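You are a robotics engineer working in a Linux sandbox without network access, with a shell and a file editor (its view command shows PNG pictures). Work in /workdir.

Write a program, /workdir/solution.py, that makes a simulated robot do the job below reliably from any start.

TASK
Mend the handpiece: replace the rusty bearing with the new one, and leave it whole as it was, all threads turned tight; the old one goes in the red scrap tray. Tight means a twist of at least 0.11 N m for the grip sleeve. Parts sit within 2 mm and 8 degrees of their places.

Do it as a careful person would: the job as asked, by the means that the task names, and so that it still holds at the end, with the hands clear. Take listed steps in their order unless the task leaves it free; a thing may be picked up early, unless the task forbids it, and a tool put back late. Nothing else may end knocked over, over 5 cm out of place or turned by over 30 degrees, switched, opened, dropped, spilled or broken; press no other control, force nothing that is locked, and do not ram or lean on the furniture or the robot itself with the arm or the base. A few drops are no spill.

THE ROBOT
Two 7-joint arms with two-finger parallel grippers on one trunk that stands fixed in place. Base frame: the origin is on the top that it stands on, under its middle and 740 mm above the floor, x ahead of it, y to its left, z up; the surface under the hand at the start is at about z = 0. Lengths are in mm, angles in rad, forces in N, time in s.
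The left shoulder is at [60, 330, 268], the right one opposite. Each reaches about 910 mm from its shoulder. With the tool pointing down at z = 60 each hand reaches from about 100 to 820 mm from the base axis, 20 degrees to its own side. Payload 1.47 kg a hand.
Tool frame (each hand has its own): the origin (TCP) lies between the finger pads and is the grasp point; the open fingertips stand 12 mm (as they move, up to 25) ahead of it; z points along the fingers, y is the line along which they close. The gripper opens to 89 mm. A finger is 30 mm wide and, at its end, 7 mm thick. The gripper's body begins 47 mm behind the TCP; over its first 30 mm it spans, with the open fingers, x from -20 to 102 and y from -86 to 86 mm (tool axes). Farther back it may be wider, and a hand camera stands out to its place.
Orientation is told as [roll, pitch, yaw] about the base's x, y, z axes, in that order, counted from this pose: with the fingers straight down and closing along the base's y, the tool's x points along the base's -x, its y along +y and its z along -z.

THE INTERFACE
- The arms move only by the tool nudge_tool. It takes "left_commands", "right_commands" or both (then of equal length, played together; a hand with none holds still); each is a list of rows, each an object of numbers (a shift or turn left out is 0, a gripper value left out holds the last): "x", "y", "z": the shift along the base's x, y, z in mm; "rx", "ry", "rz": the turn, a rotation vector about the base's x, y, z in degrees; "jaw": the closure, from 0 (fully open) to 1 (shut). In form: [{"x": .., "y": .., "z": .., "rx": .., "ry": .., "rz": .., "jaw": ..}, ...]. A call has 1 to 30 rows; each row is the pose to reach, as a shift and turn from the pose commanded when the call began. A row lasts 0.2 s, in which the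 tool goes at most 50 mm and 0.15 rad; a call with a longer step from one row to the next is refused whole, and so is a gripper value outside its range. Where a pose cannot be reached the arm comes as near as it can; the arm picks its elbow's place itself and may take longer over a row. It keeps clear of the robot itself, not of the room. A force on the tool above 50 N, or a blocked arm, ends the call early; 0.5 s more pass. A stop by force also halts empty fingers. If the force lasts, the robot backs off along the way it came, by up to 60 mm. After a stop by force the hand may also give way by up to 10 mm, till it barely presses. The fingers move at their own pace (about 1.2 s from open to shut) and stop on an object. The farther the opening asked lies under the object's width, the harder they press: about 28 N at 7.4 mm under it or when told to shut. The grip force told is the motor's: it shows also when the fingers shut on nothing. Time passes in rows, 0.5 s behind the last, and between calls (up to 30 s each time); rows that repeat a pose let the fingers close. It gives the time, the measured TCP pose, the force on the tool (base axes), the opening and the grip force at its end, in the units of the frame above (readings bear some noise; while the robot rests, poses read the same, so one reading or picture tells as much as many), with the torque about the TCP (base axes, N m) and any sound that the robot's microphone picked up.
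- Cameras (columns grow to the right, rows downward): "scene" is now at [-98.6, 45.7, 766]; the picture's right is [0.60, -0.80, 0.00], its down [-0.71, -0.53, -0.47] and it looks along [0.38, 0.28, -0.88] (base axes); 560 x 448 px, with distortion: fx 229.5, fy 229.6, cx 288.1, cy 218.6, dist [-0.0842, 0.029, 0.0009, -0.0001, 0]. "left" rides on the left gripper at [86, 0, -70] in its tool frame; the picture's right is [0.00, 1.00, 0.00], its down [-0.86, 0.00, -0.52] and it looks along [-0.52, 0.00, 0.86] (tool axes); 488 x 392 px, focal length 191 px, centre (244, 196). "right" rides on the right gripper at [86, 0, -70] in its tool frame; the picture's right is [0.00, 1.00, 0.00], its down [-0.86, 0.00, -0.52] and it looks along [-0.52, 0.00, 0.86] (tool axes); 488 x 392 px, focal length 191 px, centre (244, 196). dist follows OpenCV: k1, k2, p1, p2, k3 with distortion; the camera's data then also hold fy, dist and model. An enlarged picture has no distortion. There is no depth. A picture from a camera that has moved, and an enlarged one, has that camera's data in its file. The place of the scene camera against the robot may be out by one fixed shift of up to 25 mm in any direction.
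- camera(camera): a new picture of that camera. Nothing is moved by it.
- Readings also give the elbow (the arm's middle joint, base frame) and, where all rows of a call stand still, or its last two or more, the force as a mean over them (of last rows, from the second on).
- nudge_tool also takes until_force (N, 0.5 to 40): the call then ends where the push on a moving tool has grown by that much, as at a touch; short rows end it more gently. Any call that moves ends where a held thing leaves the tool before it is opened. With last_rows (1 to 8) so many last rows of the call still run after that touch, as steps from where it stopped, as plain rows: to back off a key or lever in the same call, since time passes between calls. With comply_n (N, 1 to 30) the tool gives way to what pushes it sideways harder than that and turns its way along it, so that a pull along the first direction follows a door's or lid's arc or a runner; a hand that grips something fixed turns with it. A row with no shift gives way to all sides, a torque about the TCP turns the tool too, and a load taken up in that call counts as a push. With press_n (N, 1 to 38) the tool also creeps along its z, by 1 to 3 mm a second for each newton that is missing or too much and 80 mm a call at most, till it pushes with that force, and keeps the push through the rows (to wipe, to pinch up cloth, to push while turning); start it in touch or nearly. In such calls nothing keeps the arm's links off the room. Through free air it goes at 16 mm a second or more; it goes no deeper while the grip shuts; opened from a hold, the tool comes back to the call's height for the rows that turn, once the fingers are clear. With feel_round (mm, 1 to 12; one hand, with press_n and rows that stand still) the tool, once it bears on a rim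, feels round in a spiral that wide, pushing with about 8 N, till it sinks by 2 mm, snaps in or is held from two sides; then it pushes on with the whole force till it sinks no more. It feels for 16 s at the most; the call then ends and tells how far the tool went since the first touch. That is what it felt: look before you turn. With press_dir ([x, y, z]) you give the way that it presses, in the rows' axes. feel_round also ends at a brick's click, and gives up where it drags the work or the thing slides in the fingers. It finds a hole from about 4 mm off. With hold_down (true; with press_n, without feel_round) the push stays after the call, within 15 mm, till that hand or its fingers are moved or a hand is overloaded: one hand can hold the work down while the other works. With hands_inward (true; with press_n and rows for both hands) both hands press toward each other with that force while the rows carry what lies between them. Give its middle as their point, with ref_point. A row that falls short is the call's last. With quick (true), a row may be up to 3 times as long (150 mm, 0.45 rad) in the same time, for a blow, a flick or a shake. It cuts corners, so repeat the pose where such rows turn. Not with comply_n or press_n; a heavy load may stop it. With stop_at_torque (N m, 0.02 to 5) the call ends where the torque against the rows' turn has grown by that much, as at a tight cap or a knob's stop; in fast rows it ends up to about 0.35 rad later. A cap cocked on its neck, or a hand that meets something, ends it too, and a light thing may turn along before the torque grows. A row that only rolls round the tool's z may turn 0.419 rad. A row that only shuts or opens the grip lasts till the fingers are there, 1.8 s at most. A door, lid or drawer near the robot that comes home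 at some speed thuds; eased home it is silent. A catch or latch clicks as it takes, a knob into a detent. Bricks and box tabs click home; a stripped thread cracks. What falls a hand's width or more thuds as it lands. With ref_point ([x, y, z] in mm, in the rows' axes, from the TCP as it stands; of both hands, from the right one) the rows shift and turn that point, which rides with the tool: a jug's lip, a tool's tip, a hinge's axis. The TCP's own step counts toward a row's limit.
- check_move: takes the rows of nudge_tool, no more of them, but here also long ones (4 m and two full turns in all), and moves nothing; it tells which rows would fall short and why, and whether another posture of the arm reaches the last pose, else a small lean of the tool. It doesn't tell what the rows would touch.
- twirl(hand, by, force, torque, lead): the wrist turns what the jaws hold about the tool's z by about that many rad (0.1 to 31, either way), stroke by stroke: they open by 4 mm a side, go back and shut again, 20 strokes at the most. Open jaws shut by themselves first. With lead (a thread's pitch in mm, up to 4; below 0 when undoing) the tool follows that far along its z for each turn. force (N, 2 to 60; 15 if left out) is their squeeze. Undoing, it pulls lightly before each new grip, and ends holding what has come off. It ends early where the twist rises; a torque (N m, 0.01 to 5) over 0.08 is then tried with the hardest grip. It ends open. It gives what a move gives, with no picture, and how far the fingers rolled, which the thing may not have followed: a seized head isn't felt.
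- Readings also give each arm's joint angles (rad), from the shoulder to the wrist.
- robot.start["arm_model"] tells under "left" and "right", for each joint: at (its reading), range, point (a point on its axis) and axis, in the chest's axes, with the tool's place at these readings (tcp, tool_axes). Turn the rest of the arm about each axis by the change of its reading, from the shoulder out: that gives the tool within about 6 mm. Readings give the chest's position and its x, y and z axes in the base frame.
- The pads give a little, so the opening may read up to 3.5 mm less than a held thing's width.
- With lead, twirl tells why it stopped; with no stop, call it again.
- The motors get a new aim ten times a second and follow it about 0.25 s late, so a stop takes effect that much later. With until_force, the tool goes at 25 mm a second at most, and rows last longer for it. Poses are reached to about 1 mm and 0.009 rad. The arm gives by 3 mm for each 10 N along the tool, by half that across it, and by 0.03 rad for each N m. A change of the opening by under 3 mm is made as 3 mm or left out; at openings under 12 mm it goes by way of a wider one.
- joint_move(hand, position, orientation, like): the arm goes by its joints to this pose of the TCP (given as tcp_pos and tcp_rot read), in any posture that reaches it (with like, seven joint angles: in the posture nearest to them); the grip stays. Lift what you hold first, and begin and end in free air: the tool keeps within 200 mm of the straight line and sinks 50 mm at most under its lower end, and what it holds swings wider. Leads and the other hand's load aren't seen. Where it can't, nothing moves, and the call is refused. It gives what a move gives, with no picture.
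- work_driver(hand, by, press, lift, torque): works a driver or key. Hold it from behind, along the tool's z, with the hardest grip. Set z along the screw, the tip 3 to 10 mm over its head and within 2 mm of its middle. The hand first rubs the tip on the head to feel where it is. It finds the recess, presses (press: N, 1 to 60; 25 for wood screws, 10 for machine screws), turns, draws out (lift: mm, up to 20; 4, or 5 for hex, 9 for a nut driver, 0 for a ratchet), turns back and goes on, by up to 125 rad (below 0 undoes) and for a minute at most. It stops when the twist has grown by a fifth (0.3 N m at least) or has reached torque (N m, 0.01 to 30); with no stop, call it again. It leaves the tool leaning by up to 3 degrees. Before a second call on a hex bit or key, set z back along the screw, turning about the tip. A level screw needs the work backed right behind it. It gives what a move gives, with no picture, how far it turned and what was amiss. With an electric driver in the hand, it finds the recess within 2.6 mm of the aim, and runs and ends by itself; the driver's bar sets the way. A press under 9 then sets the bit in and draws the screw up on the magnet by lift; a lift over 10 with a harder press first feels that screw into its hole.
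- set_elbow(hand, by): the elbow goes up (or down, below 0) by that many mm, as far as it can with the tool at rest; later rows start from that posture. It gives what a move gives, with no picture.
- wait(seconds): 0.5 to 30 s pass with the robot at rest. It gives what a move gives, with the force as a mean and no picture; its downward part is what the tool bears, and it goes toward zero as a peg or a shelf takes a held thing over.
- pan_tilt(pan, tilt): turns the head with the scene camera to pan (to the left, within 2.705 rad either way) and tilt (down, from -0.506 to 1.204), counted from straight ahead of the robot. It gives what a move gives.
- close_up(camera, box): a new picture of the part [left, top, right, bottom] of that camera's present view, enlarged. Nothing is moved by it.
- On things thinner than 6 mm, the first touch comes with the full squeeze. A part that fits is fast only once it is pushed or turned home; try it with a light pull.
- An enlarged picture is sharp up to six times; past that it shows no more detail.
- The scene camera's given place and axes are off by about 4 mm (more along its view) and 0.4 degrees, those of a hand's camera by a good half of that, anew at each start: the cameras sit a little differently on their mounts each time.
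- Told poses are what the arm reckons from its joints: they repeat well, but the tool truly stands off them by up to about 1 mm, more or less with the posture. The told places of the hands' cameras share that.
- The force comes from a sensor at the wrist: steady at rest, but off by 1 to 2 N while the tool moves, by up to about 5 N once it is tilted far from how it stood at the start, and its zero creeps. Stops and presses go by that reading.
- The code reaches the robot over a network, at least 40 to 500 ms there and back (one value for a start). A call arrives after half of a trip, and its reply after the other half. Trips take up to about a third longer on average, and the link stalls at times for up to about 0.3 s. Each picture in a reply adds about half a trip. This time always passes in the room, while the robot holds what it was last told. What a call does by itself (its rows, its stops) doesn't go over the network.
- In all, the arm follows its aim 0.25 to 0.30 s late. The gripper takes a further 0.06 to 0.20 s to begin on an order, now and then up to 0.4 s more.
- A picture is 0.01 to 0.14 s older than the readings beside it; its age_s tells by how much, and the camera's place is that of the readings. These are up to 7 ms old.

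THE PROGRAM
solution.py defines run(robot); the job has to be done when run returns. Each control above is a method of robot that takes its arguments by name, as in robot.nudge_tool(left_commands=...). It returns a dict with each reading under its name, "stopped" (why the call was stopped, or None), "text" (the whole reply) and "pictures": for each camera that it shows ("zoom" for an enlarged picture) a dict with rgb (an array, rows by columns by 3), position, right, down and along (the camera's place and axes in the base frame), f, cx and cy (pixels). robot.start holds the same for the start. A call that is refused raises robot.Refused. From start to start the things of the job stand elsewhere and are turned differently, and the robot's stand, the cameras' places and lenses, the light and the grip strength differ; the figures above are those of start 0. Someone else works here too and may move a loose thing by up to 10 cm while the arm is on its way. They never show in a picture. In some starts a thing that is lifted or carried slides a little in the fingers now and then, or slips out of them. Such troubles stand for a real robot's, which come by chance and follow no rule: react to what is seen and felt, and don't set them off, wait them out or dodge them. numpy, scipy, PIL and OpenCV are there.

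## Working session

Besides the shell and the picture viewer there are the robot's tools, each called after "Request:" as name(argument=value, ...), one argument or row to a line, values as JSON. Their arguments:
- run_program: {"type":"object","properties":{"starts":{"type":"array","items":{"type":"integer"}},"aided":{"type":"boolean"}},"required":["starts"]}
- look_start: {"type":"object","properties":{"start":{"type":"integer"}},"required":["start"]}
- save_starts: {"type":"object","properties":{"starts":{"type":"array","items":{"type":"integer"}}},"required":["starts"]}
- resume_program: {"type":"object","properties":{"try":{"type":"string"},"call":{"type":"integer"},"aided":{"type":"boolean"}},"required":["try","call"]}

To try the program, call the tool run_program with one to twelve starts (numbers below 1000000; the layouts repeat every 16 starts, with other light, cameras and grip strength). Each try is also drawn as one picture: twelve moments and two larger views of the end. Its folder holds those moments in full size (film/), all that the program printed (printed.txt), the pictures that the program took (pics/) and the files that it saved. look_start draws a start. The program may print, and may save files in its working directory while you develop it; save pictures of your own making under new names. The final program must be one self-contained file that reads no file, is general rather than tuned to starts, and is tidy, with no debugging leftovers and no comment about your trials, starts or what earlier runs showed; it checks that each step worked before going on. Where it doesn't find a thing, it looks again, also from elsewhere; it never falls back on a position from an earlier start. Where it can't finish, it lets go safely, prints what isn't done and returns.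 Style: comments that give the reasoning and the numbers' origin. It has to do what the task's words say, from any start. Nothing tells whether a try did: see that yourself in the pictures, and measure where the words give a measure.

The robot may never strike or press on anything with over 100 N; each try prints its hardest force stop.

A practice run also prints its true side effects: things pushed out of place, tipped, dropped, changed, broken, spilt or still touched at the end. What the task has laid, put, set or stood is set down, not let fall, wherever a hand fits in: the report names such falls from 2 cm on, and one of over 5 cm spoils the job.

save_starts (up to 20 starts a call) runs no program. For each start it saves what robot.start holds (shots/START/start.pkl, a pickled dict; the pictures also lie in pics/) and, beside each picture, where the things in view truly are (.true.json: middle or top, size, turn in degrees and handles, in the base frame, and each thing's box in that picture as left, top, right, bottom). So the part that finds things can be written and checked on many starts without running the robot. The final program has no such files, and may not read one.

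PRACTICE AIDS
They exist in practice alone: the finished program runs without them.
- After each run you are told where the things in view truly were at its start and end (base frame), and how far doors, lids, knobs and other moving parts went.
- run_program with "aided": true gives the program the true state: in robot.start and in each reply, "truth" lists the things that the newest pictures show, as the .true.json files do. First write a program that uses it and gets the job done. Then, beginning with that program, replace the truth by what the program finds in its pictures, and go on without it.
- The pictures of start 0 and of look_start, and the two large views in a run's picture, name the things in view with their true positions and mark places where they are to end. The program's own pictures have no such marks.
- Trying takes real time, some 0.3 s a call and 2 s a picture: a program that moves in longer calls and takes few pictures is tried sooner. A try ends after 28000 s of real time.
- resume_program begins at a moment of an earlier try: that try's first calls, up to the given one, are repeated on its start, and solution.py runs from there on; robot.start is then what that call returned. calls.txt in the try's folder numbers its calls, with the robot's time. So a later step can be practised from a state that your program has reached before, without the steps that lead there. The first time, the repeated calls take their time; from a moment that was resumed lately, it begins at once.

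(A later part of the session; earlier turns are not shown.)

```bash
cd /workdir; cat src/f_job.py
```

```text
# ------------------------------------------------------------------------------------------------
# The job. The handpiece stands upright in a bolted holder. Its parts come off upward in the order
# bur, dust cap, grip sleeve, collar, bearing, and go on again the other way round.
# ------------------------------------------------------------------------------------------------

class Part:
    def __init__(self, name, shape, seat, lead, width, rests=0):
        self.name, self.shape = name, shape
        self.seat = seat      # the height of its foot on the handpiece
        self.lead = lead      # how far its foot stands ahead of the TCP when it is held
        self.width = width    # the opening that the fingers read on it
        self.rests = rests    # how far above its seat it stays till it is screwed or pressed home


# Each lead keeps the pads on the part alone and the fingertips off what lies under it.
BUR = Part('bur', CUTTER, 143, 60, 5.0)
CAP = Part('dust cap', NOSE, 151, 25.5, 12.6, 1)
SLEEVE = Part('grip sleeve', TUBE, 86, 36, 23.2, 3)
COLLAR = Part('collar', BRASS_RING, 129, 26.5, 11.5)
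OLD = Part('rusty bearing', RUSTY_RING, 124, 19, 12.5)
NEW = Part('new bearing', SEALED_RING, 124, 19, 12.7)

SPINDLE_TOP = 161.0
BEARING_PEG, SPARE_PEG, BUR_BLOCK = np.array([[-22.0, -16, 0], [22, -16, 0], [0, 20, 0]])   # on the board
BOARD_TOP, PEG_SHOULDER, BLOCK_TOP, TRAY_FLOOR = 10.0, 18.0, 26.0, 4.0    # the block's hole ends at the board's top
BOARD = [(PLATE, np.zeros(3)), (BLOCK, BUR_BLOCK), (FUNNEL, BUR_BLOCK), (PEG, SPARE_PEG), (PEG, BEARING_PEG)]
TRAVEL = 238.0    # TCP height: the fingertips clear the bur, and a held bur the spindle, by 17 mm
STROKE = 2.9      # the wrist's turn in one stroke on the sleeve
PADS = np.array([0.0, 0.0, 20.0])    # where the pads take a small part, in the tool's frame

# The hand as points in the tool's frame, from boxes: x from, x to, half width, and the z of the front.
HAND = np.array([(x, y, front - behind)
                 for least, most, side, front in ((-15, 15, 30, FINGERTIP), (-15, 15, 42, 5), (-12, 12, 68, -8),
                                                  (-40, 40, 53, -47), (0, 113, 20, -60))
                 for x in np.linspace(least, most, 2 + (most - least) // 12)
                 for y in np.linspace(-side, side, 2 + side // 6) for behind in (0, 30)])


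def alone(shape):
    return [(shape, np.zeros(3))]


class Bench:
    """Where things are, and how the hand gets to them."""

    def __init__(self, robot):
        self.arms = [Arm(robot, 'left'), Arm(robot, 'right')]
        self.arm = None                 # the arm at work; the other one waits out of the way
        self.stand = self.axis = None   # the handpiece's measured pose, and its axis as last seen
        self.board = self.tray = None
        self.plan = self.clear = None   # a plan of the bench, and the free room at each of its cells
        self.mounted = [OLD, COLLAR, SLEEVE, CAP, BUR]
        self.on_board = {NEW: at(BEARING_PEG, PEG_SHOULDER)}    # part: its foot in the board's frame
        self.parked = {}                                        # part: where its foot was last seen

    def rest(self, arm):
        """Put an arm high up at its own side."""
        azimuth = arm.sign * math.radians(80)
        arm.jump(at(arm.shoulder + 380 * toward(azimuth), 450), azimuth)

    def rise(self, height=TRAVEL):
        if self.arm.aim[2] < height - 1:
            self.arm.move(at(self.arm.aim, height))

    def use(self, arm, place, bearing, lean=0.0):
        """Bring an arm high over a place, after sending the other away."""
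        if arm is not self.arm:
            self.rest(self.arms[1 - self.arms.index(arm)])
        self.arm = arm
        arm.jump(at(place, 400), bearing, lean)

    def travel(self, place, tool):
        """Go over everything to above a place."""
        self.rise()
        self.arm.swing(at(place, TRAVEL), tool)

    def loose(self):
        """The feet of the parts that stand on the bench, on the board or in the tray."""
        return {**self.parked, **{part: self.board(foot) for part, foot in self.on_board.items()}}

    def obstacles(self, place):
        """What stands about, as upright cylinders (x, y, radius, height), save what is at the place."""
        things = [(self.axis, 56, 12), (self.axis, 36, 55), (self.axis, 13, 150), (self.axis, 7, 195),
                  (np.zeros(2), 60, 900)] + [(arm.shoulder, 65, 900) for arm in self.arms]
        things += [(foot, part.shape.radius, foot[2] + part.shape.height) for part, foot in self.loose().items()]
        things += [(self.board(BUR_BLOCK), 14, BLOCK_TOP), (self.board(SPARE_PEG), 5, 23)]
        things += [(point, 2, TRAY.height) for point in self.tray(TRAY.edges(None)[0][::2])]
        return np.array([(*centre[:2], radius, height) for centre, radius, height in things
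                         if apart(centre, place) > 12])

    def stance(self, place, liked=None, lean=None, plan=None):
        """The tool's axes for working with the TCP at a place: within reach, with room for the hand,
        leaning no more than that takes, and else facing as liked. A plan adds the things that it shows."""
        azimuth, known = self.arm.polar(place)[0], self.obstacles(place)
        liked = 0 if liked is None else np.clip(wrap(liked - azimuth), -2.3, 2.3)
        clear = None if plan is None else plan.clearance(~plan.things() | (plan.gap_to(place) < 24))

        def merit(choice):
            tool = facing(azimuth + choice[0], choice[1])
            hand = place + HAND @ tool.T
            beside = np.linalg.norm(hand[:, None, :2] - known[:, :2], axis=-1) - known[:, 2]
            room = min(np.maximum(beside, 3 * (hand[:, 2:] - known[:, 3])).min(), 30)
            if plan is not None:
                # A plan tells no heights. Most things are low, but keep the camera off them if it can be.
                gaps = plan.value_at(clear, hand)
                room = min(room, gaps[hand[:, 2] < 45].min(initial=30)) + 10 * np.mean(gaps > 10)
            return room - 5 * self.arm.strain(place, tool) - 150 * choice[1] - 2 * abs(choice[0] - liked)

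        leans = np.arange(0, 0.41, 0.04) if lean is None else [lean]
        roll, lean = max(itertools.product(np.r_[liked, np.linspace(-2.3, 2.3, 31)], leans), key=merit)
        LOG('stance', place, roll, lean, merit((roll, lean)))
        return facing(azimuth + roll, lean)

    def handpiece(self):
        return ([(MOTOR, np.zeros(3)), (SPINDLE, np.zeros(3))]
                + [(part.shape, part.seat * UP) for part in self.mounted])

    def survey(self):
        """Look over the bench from one place after another till all three things are found."""
        left, right = self.arms
        for arm, place, bearing in ((right, (300, 100), 180), (left, (330, 420), 150), (left, (260, 130), -140),
                                    (right, (330, -150), 140), (right, (330, -420), -150), (left, (200, 600), 170)):
            # Leaning back by 0.35 rad, the camera looks almost straight down.
            self.use(arm, place, math.radians(bearing), -0.35)
            plan = Plan(arm.look(), place, 400)
            # A leaflet shows the holder too, so a teal patch counts only if a handpiece stands on it.
            for patch in plan.find('holder', 3):
                if self.axis is None and patch.match > 0.15:
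                    view = arm.look(at(patch.origin, 110), 110)
                    found = fit(view, self.handpiece(), Pose(patch.origin), [16, 16, 0, 0, 0, 0])
                    LOG('holder', patch.origin, patch.match, found.origin, found.match)
                    self.axis = found.origin if found.match > 0.3 else None
            for name in ('board', 'tray'):
                found, known = plan.find(name)[0], getattr(self, name)
                LOG(name, found.origin, found.match)
                if found.match > 0.55 and (known is None or found.match > known.match):
                    setattr(self, name, found)
            if self.axis is not None and apart(self.axis, place) < 220 and self.plan is None:
                self.plan, self.clear = plan, plan.bench(self.axis)
            if self.plan and self.board and self.tray:
                self.board = self.fit_board(self.board)
                return
        raise Trouble('the handpiece, the parts board and the scrap tray were not all found')

    def fit_board(self, rough):
        """The board's exact pose. Its outline is nearly square, so all four quarter turns are tried."""
        view = self.arm.look(at(rough.origin, 10), 70)
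        pieces = BOARD + ([(SEALED_RING, self.on_board[NEW])] if NEW in self.on_board else [])
        fits = [fit(view, pieces, rough.moved(np.r_[0, 0, 0, k * math.pi / 2 * UP]), [10, 10, 0, 0, 0, 0.2])
                for k in range(4)]
        LOG('board fits', np.array([f.match for f in fits]))
        return max(fits, key=lambda found: found.match)

    def measure_camera(self):
        """Find the camera's mounting error and the handpiece's axis together, from views all round.

        Rolling the wrist swings the error about while the handpiece stays, which tells them apart.
        The arm nearer to the handpiece does the job: it is the stiffer one there.
        """
        arm, views = min(self.arms, key=lambda a: a.polar(self.axis)[1]), []
        azimuth = arm.polar(self.axis)[0]
        self.use(arm, self.axis, azimuth)
        arm.swing(at(self.axis, 260), facing(azimuth - 2.0))
        arm.fingers(70)
        pose = fit(arm.look(at(self.axis, 130), 60), self.handpiece(), Pose(self.axis), [16, 16, 0, 0, 0, 0])
        LOG('first', pose.origin, pose.match)
        if pose.match < 0.25:
            raise Trouble('the handpiece is not where it was seen')
        for roll, height in ((-2.0, 205), (-1.2, 165), (-0.4, 240), (0.4, 205), (1.2, 165), (2.0, 240)):
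            arm.swing(at(pose.origin, height), facing(azimuth + roll))
            views.append(arm.look(at(pose.origin, 160), 30 if height > 200 else 42))
        # Each view's own fit gives a start; the mounting error makes them differ by a few mm.
        fits = [fit(view, self.handpiece(), pose, [12, 12, 0, 0, 0, 0]) for view in views]
        pixels = [view.project(found(SPINDLE_TOP * UP)) for view, found in zip(views, fits)]
        LOG('fits', np.array([np.r_[f.origin[:2], f.match] for f in fits]))

        def scatter(values):
            for view in views:
                view.remount(np.r_[values[2:], 0, 0, 0])
            return np.r_[np.concatenate([view.project(at(values, SPINDLE_TOP)) - pixel
                                         for view, pixel in zip(views, pixels)]), values[2:] / 2]

        rough = least_squares(scatter, np.r_[pose.origin[:2], 0, 0, 0], loss='soft_l1').x
        pose, mount = refine(views, self.handpiece(), Pose(at(rough, 0)), [1, 1, 0.5, 0.002, 0.002, 0], 5,
                             np.r_[rough[2:], 0, 0, 0])
        LOG('mount', rough, pose.origin, 1000 * pose.axes[:2, 2], pose.match, mount[:3], 1000 * mount[3:])
        if pose.match < 0.35:
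            raise Trouble('the camera could not be measured against the handpiece')
        arm.mount, self.stand, self.axis = mount, pose, at(pose(SPINDLE_TOP * UP), 0)

    def see_axis(self):
        """Look where the spindle's top is; the arm's own error changes a little with its posture."""
        view = self.arm.look(self.stand((SPINDLE_TOP - 6) * UP), 20)
        found = fit(view, self.handpiece(), self.stand, [2, 2, 0, 0, 0, 0])
        LOG('axis', found(SPINDLE_TOP * UP) - self.stand(SPINDLE_TOP * UP), found.match)
        self.axis = at((found if found.match > 0.4 else self.stand)(SPINDLE_TOP * UP), 0)

    def see_height(self, part, low, high):
        """The height of a part's foot on the spindle, looked for between two heights; None if not seen."""
        middle, half = (low + high) / 2, (high - low) / 2
        view = self.arm.look(at(self.axis, middle + part.shape.height / 2), 0.45 * part.shape.height + 0.7 * half + 12)
        shape = part.shape.above(SPINDLE_TOP + 2 - part.seat) if part is BUR else part.shape
        upright = turn(bearing_of(view.tool) * UP)    # its x points to the camera
        found = fit(view, alone(shape), Pose(at(self.axis, middle), upright), [0, 0.6, half, 0, 0, 0])
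        LOG('height', part.name, found.origin - self.axis, found.match)
        return found.origin[2] if found.match > 0.3 else None

    def lookouts(self, place):
        """Take the hand to one viewpoint after another: over a place, from other sides, then around it."""
        azimuth = self.arm.polar(place)[0]
        around = [(place + 140 * toward(azimuth + k * math.pi / 3), 0) for k in range(6)]
        for spot, roll in [(place, -1.6), (place, 1.6)] + around:
            bearing, distance = self.arm.polar(spot)
            if self.plan.value_at(self.clear, spot[None])[0] > 0 or apart(spot, self.axis) < 200:
                self.travel(self.arm.shoulder + np.clip(distance, 170, 620) * toward(bearing), facing(bearing + roll))
                yield at(self.arm.aim, 0)

    def go_over(self, name, offset, height, lean=None):
        """Go over a point of the board or of the tray, which someone may have moved meanwhile.

        Returns the point and the tool's axes for working there with the TCP at a height.
        """
        def see(centre):
            found = Plan(self.arm.look(at(centre, 8), 190), centre, 170, 10).find(name)[0]
            LOG(name, 'again', found.origin, found.match)
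            if found.match > 0.45:
                setattr(self, name, self.fit_board(found) if name == 'board' else found)
            return found.match > 0.45

        for _ in range(4):
            place = getattr(self, name)(offset)
            tool = self.stance(at(place, height), lean=lean)
            self.travel(place, tool)
            if not see(place) and not any(see(spot) for spot in self.lookouts(place)):
                break
            if apart(getattr(self, name)(offset), place) < 7 and apart(self.arm.aim, place) < 3:
                return getattr(self, name)(offset), tool
        raise Trouble('the %s was not found' % name)

    def see_standing(self, part, foot, span):
        """Look closely for a part that stands upright with its foot within a span of a place."""
        view = self.arm.look(foot + part.shape.height / 2 * UP, 0.4 * part.shape.height + span + 10)
        found = fit(view, alone(part.shape), Pose(foot), [span, span, 0, 0, 0, 0])
        LOG('standing', part.name, found.origin, found.origin - foot, found.match)
        return found

    def search_for(self, part, place):
        """Find a loose part that is not where it was, among the specks around that place."""
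        others = [foot for other, foot in self.loose().items() if other is not part]
        for spot in self.lookouts(place):
            plan = Plan(self.arm.look(spot, 190), spot, 170, part.shape.height / 2)
            fits = [self.see_standing(part, speck, 8 + 0.2 * part.shape.height) for speck in plan.specks(6)
                    if all(apart(speck, other) > 14 for other in others)]
            found = max(fits, key=lambda pose: pose.match, default=None)
            if found and found.match > 0.55:
                self.parked[part] = found.origin
                return
        raise Trouble('the %s was not found' % part.name)

    def free_spot(self, part):
        """A bare place near the handpiece, with room for the hand all round and well within its reach."""
        gap_to = self.plan.gap_to
        wants = [(self.clear, 50), (gap_to(self.axis), 115), (gap_to(self.board.origin), 105),
                 (gap_to(self.tray.origin), 95), (gap_to(self.arm.shoulder), 240), (gap_to(np.zeros(2)), 190)]
        wants += [(gap_to(foot), 90 if SLEEVE in (part, other) else 60) for other, foot in self.parked.items()]
        cost = (gap_to(self.axis) + sum(8 * np.maximum(least - value, 0) for value, least in wants)
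                + 1000 * (self.clear < 25))
        LOG('spot cost', float(cost.min()), self.plan.places[np.unravel_index(cost.argmin(), cost.shape)])
        return at(self.plan.places[np.unravel_index(cost.argmin(), cost.shape)], 0)
```

```bash
cd /workdir; cat src/g_steps.py | head -330
```

```text
class Job(Bench):
    def __init__(self, robot):
        super().__init__(robot)
        self.held = None                # the part in the fingers,
        self.in_hand = None             # and its pose in the tool's frame
        self.unloaded = np.zeros(3)     # the force reading with nothing touched

    # ---- small moves ----

    def touch(self, height, step=0.8, force=3.0):
        """Go down to a TCP height. Returns the height at which something was met, or None."""
        arm = self.arm
        reached = arm.move(at(arm.aim, height), step=step, rest=1, until_force=force)
        return None if reached else arm.tcp[2]

    def ease(self, shift, limit, wring=0.0):
        """Push down or pull up by `shift`, with about `limit` at most. Returns whether it got there.

        A load along the tool bends the arm sideways too, which would jam the part: so give way.
        Wringing to and fro about the part's axis turns most of the friction away from the push.
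        """
        arm, way = self.arm, math.copysign(1, shift)
        goal, straight, heights = arm.tcp[2] + shift, arm.aim_tool, []
        trace = []  #DEV
        pivot = self.in_hand.origin if self.held else TCP
        for stroke in range(60):
            load, to_go = arm.force - self.unloaded, way * (goal - arm.tcp[2])
            spare = limit + way * load[2]
            heights.append(way * arm.tcp[2])
            trace.append('%.1f:%.1f(%.0f)' % (arm.tcp[2], load[2], np.hypot(*load[:2])))  #DEV
            done = to_go < 0.3 or (stroke > 0 and (arm.heard('pop') or arm.heard('snap')))
            if done or (stroke > 2 and spare < 3 and heights[-1] - heights[-4] < 0.5):
                break
            # The arm gives by 0.3 mm a newton along the tool and by half of that across it.
            step = np.clip(0.3 * spare, -1, 3.0 if wring and limit > 12 else 1.2)
            aside = 0.12 * load[:2] * (np.hypot(*load[:2]) > 1)
            arm.move(arm.aim + arm.aim_tool @ pivot + np.r_[aside, way * step],
                     turn(wring * (-1) ** stroke * UP) @ straight, pivot, step=1.5, rest=2, loaded=True)
            self.check_hold()
        LOG('ease', wring, ' '.join(trace))
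        if wring:
            arm.move(arm.aim + arm.aim_tool @ pivot + [0.12, 0.12, 0.25] * load, straight, pivot, rest=1, loaded=True)
        return done

    def take(self, part, foot, tool, lead=None):
        """Go down or up along a part that stands upright with its foot at a place, and grip it."""
        arm = self.arm
        if arm.opening < part.width + 10:
            arm.fingers(part.width + 14)
        # However the tool leans, the middle of the pads comes to the same place on the part.
        goal = foot + ((lead or part.lead) - PADS[2]) * UP - tool @ PADS
        if np.linalg.norm(turn_vector(tool @ arm.aim_tool.T)) > 0.5:
            arm.swing(at(goal, arm.aim[2]), tool)
        arm.settle(at(goal, max(arm.aim[2], goal[2])), tool)
        if arm.aim[2] > goal[2] + 0.5 and self.touch(goal[2], step=4, force=6) is not None:
            raise Trouble('the fingers met something on the way to the %s' % part.name)
        self.unloaded = arm.force.copy()
        arm.fingers(0)
        width = arm.opening
        if abs(width - part.width) > 2:
            arm.fingers(max(width, part.width) + 14)
            raise Trouble('the fingers closed to %.1f mm on the %s' % (width, part.name))
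        # The pads centre the part along y.
        self.held, self.in_hand = part, Pose((foot - arm.tcp) @ arm.tool * [1, 0, 1], facing(0, lean_of(tool)).T)

    def release(self):
        self.arm.fingers(self.held.width + 14)
        self.held = None

    def check_hold(self):
        part = self.held
        if part and abs(self.arm.opening - part.width) > 2.5:
            self.held = None
            raise Trouble('the %s is no longer in the fingers' % part.name)

    def held_lean(self):
        """The tool's lean at which the held part is upright."""
        return lean_of(self.in_hand.axes.T)

    def see_held(self):
        """Measure how far the held part has slid down in the fingers since it was gripped."""
        arm, part = self.arm, self.held
        self.check_hold()
        view = arm.look(arm.tcp + arm.tool @ self.in_hand(part.shape.height / 2 * UP), 0.45 * part.shape.height + 13)
        pads = min(part.lead - 15, part.shape.height / 2 + 20) * UP
        guess = Pose(view.tcp + view.tool @ self.in_hand(pads - 3 * UP), view.tool @ self.in_hand.axes)
        found = fit(view, [(part.shape, -pads)], guess, [0, 0.6, 6, 0.015, 0, 0])
        LOG('held', part.name, (found(-pads) - view.tcp) @ view.tool, found.match, 'was', self.in_hand.origin)
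        if found.match > 0.35:
            self.in_hand.origin = (found(-pads) - view.tcp) @ view.tool

    def carry_to(self, foot, tool):
        self.arm.settle(foot, tool, self.in_hand.origin)
        self.check_hold()

    def foot(self):
        return self.arm.tcp + self.arm.tool @ self.in_hand.origin

    def lower(self, height, **options):
        """Lower the held part's foot to a height. Returns the foot's height at a touch, or None."""
        met = self.touch(self.arm.tcp[2] + height - self.foot()[2], **options)
        self.check_hold()
        return None if met is None else self.foot()[2]

    def feel_in(self, mouth, tool, pitch, eased):
        """Lower the held part 5 mm into or over a mouth. From its rim, try again a little aside."""
        for radius, angle in [(0, 0)] + [(1, k * 1.05) for k in range(6)] + [(2, k * 0.63) for k in range(10)]:
            aside = pitch * radius * toward(bearing_of(tool) + angle)
            self.carry_to(mouth + aside + 5 * UP, tool)
            self.unloaded = self.arm.force.copy()
            met = self.lower(mouth[2] - 5, step=0.6)
            LOG('entry', self.held.name, aside, met)
            if met is None or (eased and self.ease(-3, eased, wring=0.4)):
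                return
            self.arm.move(self.arm.aim + 4 * UP, loaded=True)
            self.see_held()
        raise Trouble('the %s does not find its way in' % self.held.name)

    # ---- at the handpiece ----

    def work_tool(self, lean=0.0):
        return self.stance(at(self.axis, 120), lean=lean)

    def stroke_tool(self, way):
        """The tool's axes at the start of a stroke on the sleeve, 1 to screw it down and -1 to undo it.
        The camera sweeps the side that faces away from the arm's base."""
        return facing(self.arm.polar(self.axis)[0] + way * STROKE / 2)

    def come_to_handpiece(self, part, lean=0.0):
        """Bring the open hand over the handpiece, and look where that stands."""
        self.travel(self.axis, self.work_tool(lean))
        self.arm.fingers(part.width + 14)
        self.arm.move(at(self.axis, 222), rest=1)
        self.see_axis()

    def see_on_spindle(self, part):
        """The height of a part's foot on the spindle, or None; it may be anywhere above its seat."""
        return self.see_height(part, part.seat - 2, SPINDLE_TOP if part in (OLD, NEW) else part.seat + 16)

    def take_off(self, part):
        arm = self.arm
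        # The bur is gripped with the lean that the arm will need to reach its block.
        lean = lean_of(self.stance(at(self.board(BUR_BLOCK), 70))) if part is BUR else 0.0
        self.come_to_handpiece(part, lean)
        tool, foot = self.work_tool(lean), self.see_on_spindle(part)
        if foot is None:
            raise Trouble('the %s is not seen on the handpiece' % part.name)
        if abs(foot - part.seat) < 1.2:
            foot = part.seat
        if part is SLEEVE:
            self.unscrew(foot)
        elif part is CAP:
            self.free_cap(foot, tool)
        else:
            self.take(part, at(self.axis, self.wring_up(foot, tool) if part is OLD else foot), tool)
        clear = SPINDLE_TOP + 3
        while self.foot()[2] < clear - 1:
            if part is OLD:
                moved = self.ease(clear - self.foot()[2], 15, wring=0.6)
            else:
                moved = self.ease(1.5, 10) or self.ease(2.5, 15, wring=0.4)
                if moved and abs(arm.force[2] - self.unloaded[2]) < 2.5:
                    arm.move(arm.aim + max(clear - self.foot()[2], 0) * UP, step=3, rest=1, until_force=4)
            if not moved:
                self.release()
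                raise Trouble('the %s does not come off' % part.name)
        self.mounted.remove(part)
        arm.move(arm.aim + 12 * UP)
        self.check_hold()

    def wring_up(self, foot, tool):
        """Work the old bearing up near the spindle's top. It creeps in the pads, so grip deep and anew."""
        for _ in range(6):
            if foot > SPINDLE_TOP - 10:
                break
            self.take(OLD, at(self.axis, foot), tool, 18)
            self.ease(min(SPINDLE_TOP - 6 - foot, 17), 17, wring=0.6)
            self.release()
            foot = self.see_height(OLD, foot - 1, SPINDLE_TOP) or foot
        return foot

    def free_cap(self, foot, tool):
        """Pull the cap out of its snap fit, and end holding it.

        The pads slip at about 18 N. A cap that sits tighter is lifted by the sleeve, which ends 1 mm
        under it and rises by 1 mm a turn; after 2.3 turns the cap can't snap back.
        """
        arm = self.arm
        for strokes in (5, 1, 0):
            self.take(CAP, at(self.axis, foot), tool)
            self.ease(1.2, 26)
            pull = self.unloaded[2] - arm.force[2]
            if pull < 7:
                return
            arm.move(arm.aim - 0.3 * pull * UP, step=2, rest=1, loaded=True)
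            self.release()
            arm.fingers(SLEEVE.width + 14)
            sleeve = self.see_height(SLEEVE, SLEEVE.seat - 2, SLEEVE.seat + 5) or SLEEVE.seat
            for _ in range(strokes):
                self.take(SLEEVE, at(self.axis, sleeve), self.stroke_tool(-1))
                sleeve += STROKE / (2 * math.pi)
                arm.swing(arm.aim + STROKE / (2 * math.pi) * UP, self.stroke_tool(1), loaded=True)
                self.release()
            arm.swing(at(self.axis, CAP.seat + CAP.lead + 4), tool)
            foot = self.see_height(CAP, CAP.seat - 1, CAP.seat + 8) or CAP.seat + 1
        raise Trouble('the dust cap does not come off')

    def twirl(self, way, **options):
        """One stroke on the sleeve. Returns what the robot tells of it."""
        arm = self.arm
        if np.linalg.norm(turn_vector(self.stroke_tool(way) @ arm.tool.T)) > 0.3:
            if arm.opening < SLEEVE.width + 5:
                arm.fingers(SLEEVE.width + 12)
            arm.swing(at(self.axis, arm.aim[2]), self.stroke_tool(way))
        return arm.do('twirl', by=way * STROKE, force=30 if way < 0 else 20, lead=way, **options)['text']

    def unscrew(self, foot):
        """Undo the sleeve's thread of three turns, and end holding it."""
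        self.take(SLEEVE, at(self.axis, foot), self.stroke_tool(-1))
        if not any('come off' in self.twirl(-1) for _ in range(10)):
            self.release()
            raise Trouble('the grip sleeve does not come off its thread')
        self.in_hand.origin[0] = 0

    def put_on(self, part):
        """Thread the held part over the spindle's top, or the bur into it, and let it go there."""
        tool = self.work_tool(self.held_lean())
        self.travel(self.axis, tool)
        self.see_held()
        self.carry_to(at(self.axis, SPINDLE_TOP + 15), tool)
        self.see_axis()
        # The chamfers catch a part that is up to 0.9 mm off. A bearing is a tight fit from the start.
        self.feel_in(at(self.axis, SPINDLE_TOP), tool, 1.0, 15 if part is NEW else 8)
        self.mounted.append(part)
        self.push_down(part)

    def push_down(self, part):
        """Take the held part down the spindle as far as it goes by the grip alone, and let it go."""
        goal = part.seat + part.rests
        if part is NEW:
            # A leaning hand only starts the bearing; it is wrung home with an upright one.
            self.ease(-3 if self.held_lean() > 0.02 else goal - 1 - self.foot()[2], 17, wring=0.6)
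        while part is not NEW and self.foot()[2] > goal + 1:
            if self.foot()[2] < goal + 6 or self.lower(goal + 4, step=2.5, force=4) is None:
                self.lower(goal - 1.5, step=0.6)
            if self.foot()[2] > goal + 1 and not self.ease(-min(self.foot()[2] - goal, 4), 10, wring=0.3):
                break
        if part is BUR:
            self.ease(-3, 8)
        LOG('down', part.name, self.foot()[2])
        self.release()

    def seat(self, part):
        """See that a part on the spindle is down on its seat, and make it fast there."""
        if apart(self.arm.aim, self.axis) > 12 or self.arm.aim[2] > 230:
            self.come_to_handpiece(part)
        for _ in range(5):
            foot = self.see_on_spindle(part)
            if foot is None:
                self.mounted.remove(part)
                raise Trouble('the %s is not seen on the handpiece' % part.name)
            if foot < part.seat + part.rests + (1.5 if part.rests else 1.0):
                break
            self.take(part, at(self.axis, foot), self.work_tool())
            self.push_down(part)
        else:
            raise Trouble('the %s does not go down to its seat' % part.name)
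        if part is SLEEVE:
            self.screw(foot)
        if part is CAP:
            self.snap_on()

    def screw(self, foot):
        """Screw the sleeve down and tight, and measure the twist that it then holds."""
        arm = self.arm
        self.take(SLEEVE, at(self.axis, foot), self.stroke_tool(1))
        for _ in range(11):
            if 'torque asked' in self.twirl(1, torque=0.16):
                break
        self.release()
        foot = self.see_height(SLEEVE, SLEEVE.seat - 2, SLEEVE.seat + 6)
        if foot is None or foot > SLEEVE.seat + 1:
            raise Trouble('the grip sleeve is not down on its thread')
        zero = arm.twist
        trace = []  #DEV
        self.take(SLEEVE, at(self.axis, SLEEVE.seat), facing(bearing_of(arm.aim_tool)))
        for _ in range(15):
            arm.move(arm.aim, turn(-0.005 * UP) @ arm.aim_tool, rest=2, loaded=True)
            twist = arm.twist - zero
            trace.append('%.3f:%.2f' % (bearing_of(arm.tool), twist))  #DEV
            if twist > 0.14:
                break
        LOG('twist', ' '.join(trace))
        self.release()
        if twist < 0.125:
            raise Trouble('the grip sleeve is not tight')

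    def snap_on(self):
        """Press the cap home with the shut fingertips: that takes more than the pads can hold."""
        arm, tool = self.arm, self.work_tool()
        above = at(self.axis, SPINDLE_TOP + 8 + FINGERTIP)
        arm.move(above, tool)
        arm.fingers(0)
        arm.settle(above)
        self.unloaded = arm.force.copy()
        self.touch(SPINDLE_TOP + FINGERTIP - 2, step=1.0)
        self.ease(-4, 42)
        snapped = arm.heard('snap')
        LOG('pressed', arm.tcp[2] - SPINDLE_TOP - FINGERTIP, snapped)
        arm.move(above, step=3, loaded=True)
        arm.fingers(CAP.width + 14)
        if not snapped:    # it may have been home already: try it with a light pull
            self.take(CAP, at(self.axis, CAP.seat), tool)
            loose = self.ease(1.5, 4.5)
            self.lower(CAP.seat, step=0.6)
            self.release()
            if loose:
                raise Trouble('the dust cap does not snap home')

    # ---- on the bench, the board and the tray ----

    def set_down(self, place, tool):
        """Lower the held part onto the ground at a place, and let it go."""
        part = self.held
        self.carry_to(place + 36 * UP, tool)
        self.see_held()
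        self.carry_to(place + 20 * UP, tool)
        # A bearing is held above the fingertips, which then touch first.
        tips = self.foot()[2] - (self.arm.tcp + HAND @ tool.T)[:, 2].min()
        ground = place[2] + max(tips, 0)
```

```bash
cd /workdir; cat src/g_steps.py | tail -n +331; cat src/z_run.py; cat dev/footer.py; cat dev/build.sh dev/from.sh
```

```text
        met = self.lower(ground - 6, step=1.0)
        LOG('set down', part.name, met, ground)
        if met is None or met > ground + 8:
            raise Trouble('the %s did not meet its ground' % part.name)
        if tips > -0.5:
            self.arm.move(self.arm.aim + 1.0 * UP)
        self.release()
        self.parked[part] = place

    def park(self):
        """Stand the held part on a free spot of the bench."""
        part = self.held
        for _ in range(5):
            spot = self.free_spot(part)
            tool = self.stance(at(spot, part.lead), lean=self.held_lean())
            self.travel(spot, tool)
            self.check_hold()
            plan = Plan(self.arm.look(spot, 170), spot, 150, 0)
            try:
                if plan.things()[plan.gap_to(spot) < 24].any():
                    raise Trouble('the spot is taken')
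                tool = self.stance(at(spot, part.lead), lean=self.held_lean(), plan=plan)
                self.travel(spot, tool)
                return self.set_down(spot, tool)
            except Trouble as trouble:
                LOG('park', trouble)
                if not self.held:
                    raise
                self.clear = np.minimum(self.clear, self.plan.gap_to(spot) - 15)
        raise Trouble('no place was found for the %s' % part.name)

    def park_bur(self):
        """Stand the held bur in the block on the board."""
        place, tool = self.go_over('board', BUR_BLOCK, 70, self.held_lean())
        if self.arm.strain(at(place, 70), tool) > 10:
            self.put_on(BUR)
            raise Trouble('the bur needs another grip to reach its block')
        self.see_held()
        self.carry_to(at(place, BLOCK_TOP + 15), tool)
        found = fit(self.arm.look(at(place, BLOCK_TOP), 28), BOARD[:4], self.board, [4, 4, 0, 0, 0, 0.04])
        LOG('block', found(BUR_BLOCK) - place, found.match)
        if found.match < 0.3:
            raise Trouble('the board is not where it was')
        self.board = found
        self.see_held()
        self.feel_in(at(found(BUR_BLOCK), BLOCK_TOP - 2), tool, 2.5, 0)
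        met = self.lower(BOARD_TOP - 3, step=1.0)
        LOG('bur in block', met)
        if met is None or met > BOARD_TOP + 6:
            raise Trouble('the bur did not go into its block')
        self.release()
        self.on_board[BUR] = at(BUR_BLOCK, BOARD_TOP)

    def scrap(self):
        """Lay the held bearing into the tray, and see that it lies there."""
        place, tool = self.go_over('tray', np.zeros(3), TRAY_FLOOR + FINGERTIP)
        self.set_down(at(place, TRAY_FLOOR), tool)
        self.arm.move(self.arm.aim + 30 * UP, rest=1)
        found = self.see_standing(OLD, at(place, TRAY_FLOOR), 14)
        if found.match > 0.4:
            self.parked[OLD] = found.origin

    def put_away(self):
        if self.held:
            {BUR: self.park_bur, OLD: self.scrap}.get(self.held, self.park)()

    def fetch(self, part):
        """Pick up a part from the board or from the bench, wherever it stands by now."""
        arm = self.arm
        if part in self.on_board:
            offset = self.on_board[part]
            place, tool = self.go_over('board', offset, offset[2] + part.lead)
            ground = BOARD_TOP
        else:
            for attempt in range(2):
                place = self.parked[part]
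                self.travel(place, self.stance(place + part.lead * UP))
                if attempt or self.see_standing(part, place, 7).match > 0.5:
                    break
                self.search_for(part, place)
            plan = Plan(arm.look(place, 170), place, 150, 0)
            tool, ground = self.stance(place + part.lead * UP, plan=plan), place[2]
            self.travel(place, tool)
        arm.fingers(part.width + 14)
        arm.settle(place + (part.shape.height + 20) * UP, tool, PADS)
        if part is BUR:    # its foot is hidden in the block
            found = fit(arm.look(at(place, BLOCK_TOP), 28), BOARD[:4], self.board, [4, 4, 0, 0, 0, 0.04])
            found.origin = found(self.on_board[BUR])
            LOG('block', found.origin - place, found.match)
            arm.look(at(place, 45), 25)  #DEV
        else:
            found = self.see_standing(part, place, 7)
        if found.match < 0.4:
            raise Trouble('the %s is not where it was' % part.name)
        # The lowest corner of the fingertips stays 1 mm above the ground.
        lead = max(part.lead, ground + 1 + FINGERTIP + 15 * abs(tool[2, 0]) - place[2])
        self.take(part, found.origin, tool, lead)
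        self.on_board.pop(part, None)
        self.parked.pop(part, None)
        arm.move(arm.aim + 26 * UP, step=3, until_force=8)
        self.check_hold()

    # ---- the order of work ----

    def recover(self, part):
        """Find a part that has left the fingers: it has dropped onto the spindle or onto the bench."""
        place = at(self.arm.aim, 0)
        self.arm.look()  #DEV
        if apart(place, self.axis) < 30:
            self.come_to_handpiece(part)
            if self.see_on_spindle(part) is not None:
                self.mounted.append(part)
                return
        self.search_for(part, place)

    def lost(self, part):
        return part is not self.held and part not in self.mounted and part not in self.loose()

    def remove(self, part):
        if self.lost(part):
            self.recover(part)
        if part in self.mounted:
            self.take_off(part)
        elif part is OLD and not self.held:
            self.fetch(part)
        self.put_away()

    def install(self, part):
        self.put_away()    # a part that would not go on is set down for a fresh grip
        if self.lost(part):
            self.recover(part)
        if part not in self.mounted:
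            self.fetch(part)
            self.put_on(part)
        self.seat(part)

    def persist(self, step, *arguments):
        """Do a step; after a trouble, get clear and do it again from what is then found."""
        for attempts_left in range(3, -1, -1):
            LOG('==== step', step.__name__, *[a.name for a in arguments], attempts_left)
            try:
                return step(*arguments)
            except Trouble as trouble:
                LOG('TROUBLE', trouble)
                self.arm.look()  #DEV
                if not attempts_left or not self.arm:
                    raise
                self.rise()

    def get_clear(self):
        """Put down what is still held, and take the hand up and away."""
        for step in (self.put_away, self.rise, lambda: self.rise(400)):
            try:
                step()
            except Trouble as trouble:
                print('While getting clear:', trouble)

    def work(self):
        steps = [('find the handpiece, the parts board and the scrap tray', self.survey),
                 ('measure the camera', self.measure_camera)]
        steps += [('take off the ' + part.name, self.remove, part) for part in (BUR, CAP, SLEEVE, COLLAR, OLD)]
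        steps += [('fit the ' + part.name, self.install, part) for part in (NEW, COLLAR, SLEEVE, CAP, BUR)]
        steps = RESUME(self, steps)  #DEV
        try:
            while steps:
                KEEP(self, steps)  #DEV
                self.persist(*steps[0][1:])
                steps.pop(0)
            print('Done: the new bearing is in, the handpiece is whole and tight, the old bearing is in the tray.')
        except Trouble as trouble:
            print('Stopped: %s. Not done: %s.' % (trouble, '; '.join(step[0] for step in steps)))
        if self.arm:
            self.get_clear()


def run(robot):
    Job(robot).work()

# ---- development hooks ----
import pickle as _pk, time as _tm
_n = [0]
_log = open('log.txt', 'w')
def LOG(*a):
    _log.write(' '.join(str(np.round(x, 2).tolist()) if isinstance(x, (np.ndarray, float, np.floating)) else str(x) for x in a) + '\n'); _log.flush()
_vinit = View.__init__
def _vi(self, picture, arm):
    _vinit(self, picture, arm)
    _n[0] += 1; self.id = _n[0]
    d = {k: picture[k] for k in ('position', 'right', 'down', 'along', 'f', 'cx', 'cy')}
    d.update(png=cv2.imencode('.png', np.asarray(picture['rgb'], np.uint8))[1], pose=(arm.tcp, arm.tool), w=arm.opening, mount=arm.mount.copy(), lens=(arm.lens, arm.lens_axes))
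    _pk.dump(d, open('v%03d.pkl' % _n[0], 'wb'))
    LOG('view', _n[0])
View.__init__ = _vi
_read = Arm.read
def _rd(self, reply):
    _read(self, reply)
    txt = [l for l in reply.get('text', '').split('\n') if l.strip() and 'joints allow' not in l and 'force on the tool changed' not in l and not l.startswith(('time_s', 'left_', 'right_', 'chest', 'head pan'))]
    if not reply.get('pictures'):
        LOG('  %s t%.0f c%d' % (self.side[0], reply['time_s'], _calls[0]), self.tcp, 'b%.0f' % math.degrees(math.atan2(self.tool[1, 0], self.tool[0, 0])), 'tilt', (1000*self.tool[:2, 2]).round(), 'F', self.force, 'q137', np.array(self.joints)[[0, 2, 6]].round(1), 'w', self.opening, ' | '.join(txt)[:400])
    return reply
Arm.read = _rd
_truth = {}
def _tr(reply):
    out = []
    for t in reply.get('truth') or []:
        v = (tuple(t.get('centre', t.get('top', ()))), t.get('tilt'))
        if _truth.get(t['name']) != v: out.append('%s %s tilt %s' % (t['name'], list(map(int, v[0])), v[1]))
        _truth[t['name']] = v
    if out: LOG('   TRUE', '; '.join(out))
class _Spy:
    def __init__(s, r): s._r = r; s.n = 0; _tr(r.start)
    def __getattr__(s, k):
        f = getattr(s._r, k)
        if not callable(f) or k == 'Refused': return f
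        def g(**kw):
            rep = f(**kw); s.n += 1; _calls[0] = s.n; _tr(rep); return rep
        return g
_calls = [0]
_fit = fit; _refine = refine; _depth = [0]; _fits = []
def _keep(views, pieces, pose):
    names = {id(v): k for k, v in globals().items() if isinstance(v, (Turned, Slab))}
    _fits.append(([getattr(v, 'id', 0) for v in views], [(names.get(id(s)), o) for s, o in pieces], pose.origin.copy(), pose.axes.copy(), pose.match))
    _pk.dump(_fits, open('fits.pkl', 'wb'))
def fit(view, pieces, pose, span):
    _depth[0] += 1
    try: r = _fit(view, pieces, pose, span)
    finally: _depth[0] -= 1
    _keep([view], pieces, r); return r
def refine(views, pieces, *a, **k):
    r = _refine(views, pieces, *a, **k)
    if not _depth[0]: _keep(views, pieces, r[0])
    return r

_PARTS = {p.name: p for p in (BUR, CAP, SLEEVE, COLLAR, OLD, NEW)}
class _P(_pk.Pickler):
    def persistent_id(s, o):
        if isinstance(o, Part): return ('part', o.name)
        if isinstance(o, _Spy): return ('robot',)
        if isinstance(o, (Pose, Plan, Arm)): return ('obj', type(o).__name__, id(o), {k: v for k, v in o.__dict__.items() if k != 'reply'})
def KEEP(job, steps):
    with open('state_%02d.pkl' % len(steps), 'wb') as f: _P(f).dump(job.__dict__)
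    LOG('#### state', len(steps), 'call', _calls[0], steps[0][0])
_FROM = None
def RESUME(job, steps):
    return steps if _FROM is None else steps[-int(_FROM[-6:-4]):]
_jinit = Job.__init__
def _ji(self, robot):
    if _FROM is None: return _jinit(self, robot)
    made = {}
    class U(_pk.Unpickler):
        def persistent_load(s, p):
            if p[0] == 'part': return _PARTS[p[1]]
            if p[0] == 'robot': return robot
            if p[2] not in made:
                o = made[p[2]] = object.__new__(globals()[p[1]]); o.__dict__.update(p[3])
            return made[p[2]]
    self.__dict__.update(U(open(_FROM, 'rb')).load())
    self.arm.reply = {'stopped': None, 'text': ''}
Job.__init__ = _ji
#!/bin/sh
# build.sh [extra files]: solution.py = src + dev hooks + extra
cd /workdir; cat src/[a-z]_*.py dev/footer.py "$@" dev/tail.py > solution.py; python3 -m pyflakes solution.py 2>/dev/null | grep -v redefin; python3 -m py_compile solution.py
#!/bin/sh
# from.sh RUN NN [extra]: build solution.py to resume at state NN of RUN; prints the call number
cd /workdir; r=$1; n=$2; shift 2; echo "_FROM='/workdir/runs/$r/state_$n.pkl'" > /tmp/from.py; dev/build.sh /tmp/from.py "$@"; grep "#### state ${n#0} " runs/$r/log.txt
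```

```bash
cd /workdir; for k in height standing held; do echo == $k; cat runs/037_start*/log.txt | grep "^$k " | python3 -c "
import sys,re,collections,numpy as np
d=collections.defaultdict(list)
for l in sys.stdin:
    m=re.match(r'\w+ ([a-z ]+) \[.*?\](?: \[.*?\])? ([-\d.]+)',l)
    if m: d[m.group(1)].append(float(m.group(2)))
for k,v in d.items(): print(k,len(v),np.round(np.percentile(v,[0,5,25,50,100]),2))
"; done; grep -h "^axis\|^block\|again" runs/037_start*/log.txt | awk '{print $1, $NF}' | sort | awk '{a[$1]=a[$1]" "$2} END{for(k in a) print k, substr(a[k],1,100)}'; cat dev/lib.py; cat dev/t_lie.py; cat dev/tail.py; cat dev/lg.sh
```

```text
== height
bur 23 [0.49 0.53 0.6  0.63 0.79]
dust cap 25 [0.69 0.7  0.72 0.75 0.82]
grip sleeve 36 [0.57 0.59 0.61 0.65 0.82]
collar 23 [0.59 0.6  0.66 0.68 0.73]
rusty bearing 36 [0.58 0.6  0.64 0.69 0.77]
new bearing 18 [0.47 0.5  0.54 0.58 0.79]
== standing
rusty bearing 12 [0.67 0.68 0.7  0.78 0.86]
new bearing 12 [0.78 0.79 0.83 0.85 0.94]
collar 208 [0.04 0.09 0.15 0.22 0.95]
grip sleeve 22 [0.72 0.73 0.79 0.86 0.95]
dust cap 22 [0.59 0.64 0.73 0.78 0.87]
== held
bur 35 [0.51 0.57 0.68 0.73 0.83]
dust cap 23 [0.61 0.64 0.78 0.84 0.93]
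grip sleeve 23 [0.72 0.73 0.78 0.82 0.94]
collar 22 [0.77 0.8  0.87 0.89 0.94]
rusty bearing 12 [0.66 0.67 0.69 0.71 0.79]
new bearing 12 [0.88 0.89 0.91 0.92 0.97]
board  0.7 0.72 0.78 0.78 0.8 0.8 0.81 0.81 0.82 0.82 0.83 0.85 0.85 0.85 0.85 0.86 0.86 0.87 0.87 0.88 0.
block  0.38 0.4 0.42 0.45 0.46 0.48 0.5 0.5 0.51 0.51 0.52 0.53 0.53 0.54 0.55 0.55 0.55 0.56 0.56 0.59 0.
axis  0.49 0.5 0.56 0.56 0.59 0.6 0.61 0.61 0.63 0.63 0.64 0.64 0.64 0.66 0.66 0.66 0.66 0.66 0.66 0.67 0
tray  0.76 0.79 0.79 0.79 0.8 0.81 0.81 0.81 0.82 0.82 0.82 0.83 0.83 0.85
import glob, pickle, time
exec("".join(open(_f).read() for _f in sorted(glob.glob("/workdir/src/[a-y]_*.py"))))
def L(f): return pickle.load(open(f,'rb'))
from types import SimpleNamespace as NS
_N=np.array([[0,1,0],[-0.856,0,-0.517],[-0.517,0,0.856]]).T; _u,_,_vt=np.linalg.svd(_N); NOM=(np.array([86,0,-70.]),_u@_vt)
def mkview(p, mount):
    l=p.get('lens',NOM)
    return View(p, NS(tcp=p['pose'][0],tool=p['pose'][1],opening=p['w'],lens=l[0],lens_axes=l[1],mount=mount))
def oldview(f, mount=np.zeros(6)): return mkview(L(f), mount)
def LV(run, n, mount=None):
    run=glob.glob('/workdir/runs/%s*'%run)[0]
    p=L('%s/v%03d.pkl'%(run,n)); p['rgb']=cv2.imdecode(p['png'],1)
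    return mkview(p, p['mount'] if mount is None else mount)
def draw(view, items, scale=2, crop=True, gain=True, tag=''):
    im=np.clip(255*(view.rgb/max(np.percentile(view.rgb,99),1))**0.6,0,255).astype(np.uint8)[...,::-1]
    im=cv2.resize(im,None,fx=scale,fy=scale,interpolation=cv2.INTER_CUBIC); allp=[]
    for pieces,pose in items:
        e=pose.edges(pieces,view)
        if not len(e[0]): continue
        px,n=pose.outline(e,view); allp.append(px)
        for q in px: cv2.circle(im,tuple(((q+0.5)*scale*16-8).astype(int)),14,(0,255,0),-1,cv2.LINE_AA,4)
    if crop and allp:
        a=np.vstack(allp); lo=np.maximum((a.min(0)-15)*scale,0).astype(int); hi=((a.max(0)+15)*scale).astype(int)
        im=im[lo[1]:hi[1],lo[0]:hi[0]].copy()
    cv2.putText(im,tag,(2,12),0,0.45,(0,255,255))
    return im
def sheet(ims, out='/workdir/pics/m.png', W=1900):
    rows=[[]]
    for i in ims:
        if sum(j.shape[1]+4 for j in rows[-1])+i.shape[1]>W and rows[-1]: rows.append([])
        rows[-1].append(i)
    R=[]
    for r in rows:
        H=max(i.shape[0] for i in r); x=np.hstack([np.pad(i,((0,H-i.shape[0]+4),(0,4),(0,0))) for i in r]); R.append(x)
    W=max(r.shape[1] for r in R)
    cv2.imwrite(out,np.vstack([np.pad(r,((0,0),(0,W-r.shape[1]),(0,0))) for r in R]))
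def one(shape,z=0): return [(shape,np.array([0,0,z],float))]
def LOG(*a): pass
from lib import *
import sys
def loose(view, part, place, span, ground=0):
    shape=part.shape; half=shape.height/2; pieces=[(shape,-half*UP)]
    fits=[fit(view,pieces,Pose(at(place,ground+half)),[span,span,0,0,0,0])]
    for yaw in np.arange(12)*math.pi/6:
        fits.append(fit(view,pieces,Pose(at(place,ground+6),turn(yaw*UP)@turn([0,math.pi/2,0])),[0,span,span,0.27,0,0]))
    return pieces,fits
ims=[]
n57=int(sys.argv[1])
for n,pl in ((117,(446,279)),(123,(446,280)),(129,(448,280)),(n57,(277,275)),(137,(186,275)),(138,(244,325))):
    v=LV('037_start15',n); t=time.time(); pieces,fits=loose(v,COLLAR,np.array(pl,float),9)
    b=max(fits,key=lambda f:f.match); print(n,np.round([f.match for f in fits],2),b.origin.round(1),b.axes[:,2].round(2),round(time.time()-t,1))
    ims.append(draw(v,[(pieces,b)],1.2,crop=False,tag='%d %.2f'%(n,b.match)))
sheet(ims)

_run = run
def run(robot):
    import traceback
    try: _run(_Spy(robot))
    except Exception as e:
        LOG(traceback.format_exc()); print('EXC', repr(e)[:200])
#!/bin/sh
# lg.sh run [width] [T]: the log without plain moves (T: with truth)
grep -v '^  [lr] t.*w [0-9.]* $' /workdir/runs/$1/log.txt | grep -v "^   TRUE${3:+XX}" | grep -v '^  File\|^    \|^Traceback' | awk '/^view/{v=$2; next} {print (/^  /?"":"v" v " ") $0}' | cut -c1-${2:-300}
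```

```bash
cd /workdir; ls shots | head -30; python3 - <<'E'
import json,glob
for s in range(16):
    seen={}
    for f in glob.glob(f'shots/{s}/**/*.true.json',recursive=True):
        d=json.load(open(f))
        for t in (d if isinstance(d,list) else d.get('things',d)):
            seen[t['name']]=t
    if s==0:
        for t in seen.values(): print({k:v for k,v in t.items() if k!='box'})
    print(s,'; '.join('%s %s h%s'%(n[:14],[int(x) for x in t.get('centre',t.get('top'))],t.get('size',[0,0,0])[-1]) for n,t in seen.items() if not any(w in n for w in ('bearing','collar','sleeve','cap','bur','spindle'))))
E
```

```text
0
1
10
11
12
13
14
15
2
3
4
5
6
7
8
9
{'name': 'new bearing', 'centre': [158.0, 237.0, 21.0], 'size': [13.0, 12.0, 5.0], 'yaw': -82.0, 'tilt': 0, 'foot_top_z': [18.0, 23.0]}
{'name': 'trimming bur', 'centre': [265.0, 172.0, 169.0], 'size': [6.0, 6.0, 52.0], 'yaw': -90.0, 'tilt': 0, 'foot_top_z': [143.0, 195.0]}
{'name': 'grip sleeve', 'centre': [265.0, 172.0, 118.0], 'size': [25.0, 24.0, 64.0], 'yaw': -90.0, 'tilt': 0, 'foot_top_z': [86.0, 150.0]}
{'name': 'dust cap', 'centre': [265.0, 172.0, 156.0], 'size': [13.0, 13.0, 10.0], 'yaw': -90.0, 'tilt': 0, 'foot_top_z': [151.0, 161.0]}
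{'name': 'scrap', 'top': [225.0, 88.0, 4.0], 'size': [84.0, 64.0], 'yaw': -18.0}
{'name': 'red scrap tray', 'centre': [225.0, 88.0, 10.0], 'size': [90.0, 70.0, 20.0], 'yaw': -18.0, 'tilt': 0, 'foot_top_z': [0.0, 20.0]}
{'name': 'yellow lower cast', 'centre': [249.0, -57.0, 17.0], 'size': [59.0, 54.0, 33.0], 'yaw': -90.0, 'tilt': 0, 'foot_top_z': [0.0, 33.0]}
{'name': 'handpiece leaflet', 'centre': [584.0, 172.0, 133.0], 'size': [420.0, 193.0, 265.0], 'yaw': -90.0, 'tilt': 0, 'foot_top_z': [0.0, 265.0]}
0 scrap [225, 88, 4] h64.0; red scrap tray [225, 88, 10] h20.0; yellow lower c [249, -57, 17] h33.0; handpiece leaf [584, 172, 133] h265.0
1 scrap [187, 152, 4] h64.0; handpiece leaf [586, 171, 133] h265.0; upper articula [403, -100, 10] h20.0; yellow lower c [249, -57, 17] h33.0; articulator le [629, -270, 133] h265.0
2 scrap [350, 180, 4] h64.0; handpiece leaf [584, 172, 133] h265.0; upper articula [403, -100, 10] h20.0; yellow lower c [249, -57, 17] h33.0; red scrap tray [350, 180, 10] h20.0; parts board [312, 312, 13] h26.0
3 scrap [196, 107, 4] h64.0
4 scrap [106, 592, 4] h64.0; lower articula [250, -20, 14] h27.0; red post [364, -136, 50] h79.0; articulator le [579, -20, 133] h265.0; upper articula [353, 150, 10] h20.0; cross bar [385, -20, 4] h8.0
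5 scrap [339, 105, 4] h64.0; red scrap tray [339, 105, 10] h20.0; upper articula [403, -100, 10] h20.0; handpiece leaf [618, 167, 133] h265.0; yellow lower c [249, -57, 17] h33.0
6 scrap [214, 94, 4] h64.0; handpiece leaf [609, 172, 133] h265.0; upper articula [403, -100, 10] h20.0; yellow lower c [249, -57, 17] h33.0; parts board [334, 232, 13] h26.0; articulator le [629, -270, 133] h265.0
7 scrap [233, 79, 4] h64.0
8 scrap [302, 82, 4] h64.0; parts board [229, 275, 13] h26.0
9 scrap [223, 96, 4] h64.0; handpiece leaf [507, 167, 133] h265.0; red scrap tray [223, 96, 10] h20.0; upper articula [303, -100, 10] h20.0; yellow lower c [149, -57, 17] h33.0
10 scrap [180, 204, 4] h64.0; yellow lower c [249, -7, 17] h33.0
11 scrap [228, 82, 4] h64.0
12 scrap [265, 59, 4] h64.0; red scrap tray [265, 59, 10] h20.0
13 scrap [351, 201, 4] h64.0; parts board [310, 336, 13] h26.0; yellow lower c [249, -7, 17] h33.0
14 scrap [199, 114, 4] h64.0; handpiece leaf [584, 172, 133] h265.0; upper articula [403, -100, 10] h20.0; yellow lower c [249, -57, 17] h33.0; black mounting [250, -152, 7] h13.0; red scrap tray [199, 114, 10] h20.0
15 scrap [351, 194, 4] h64.0
```

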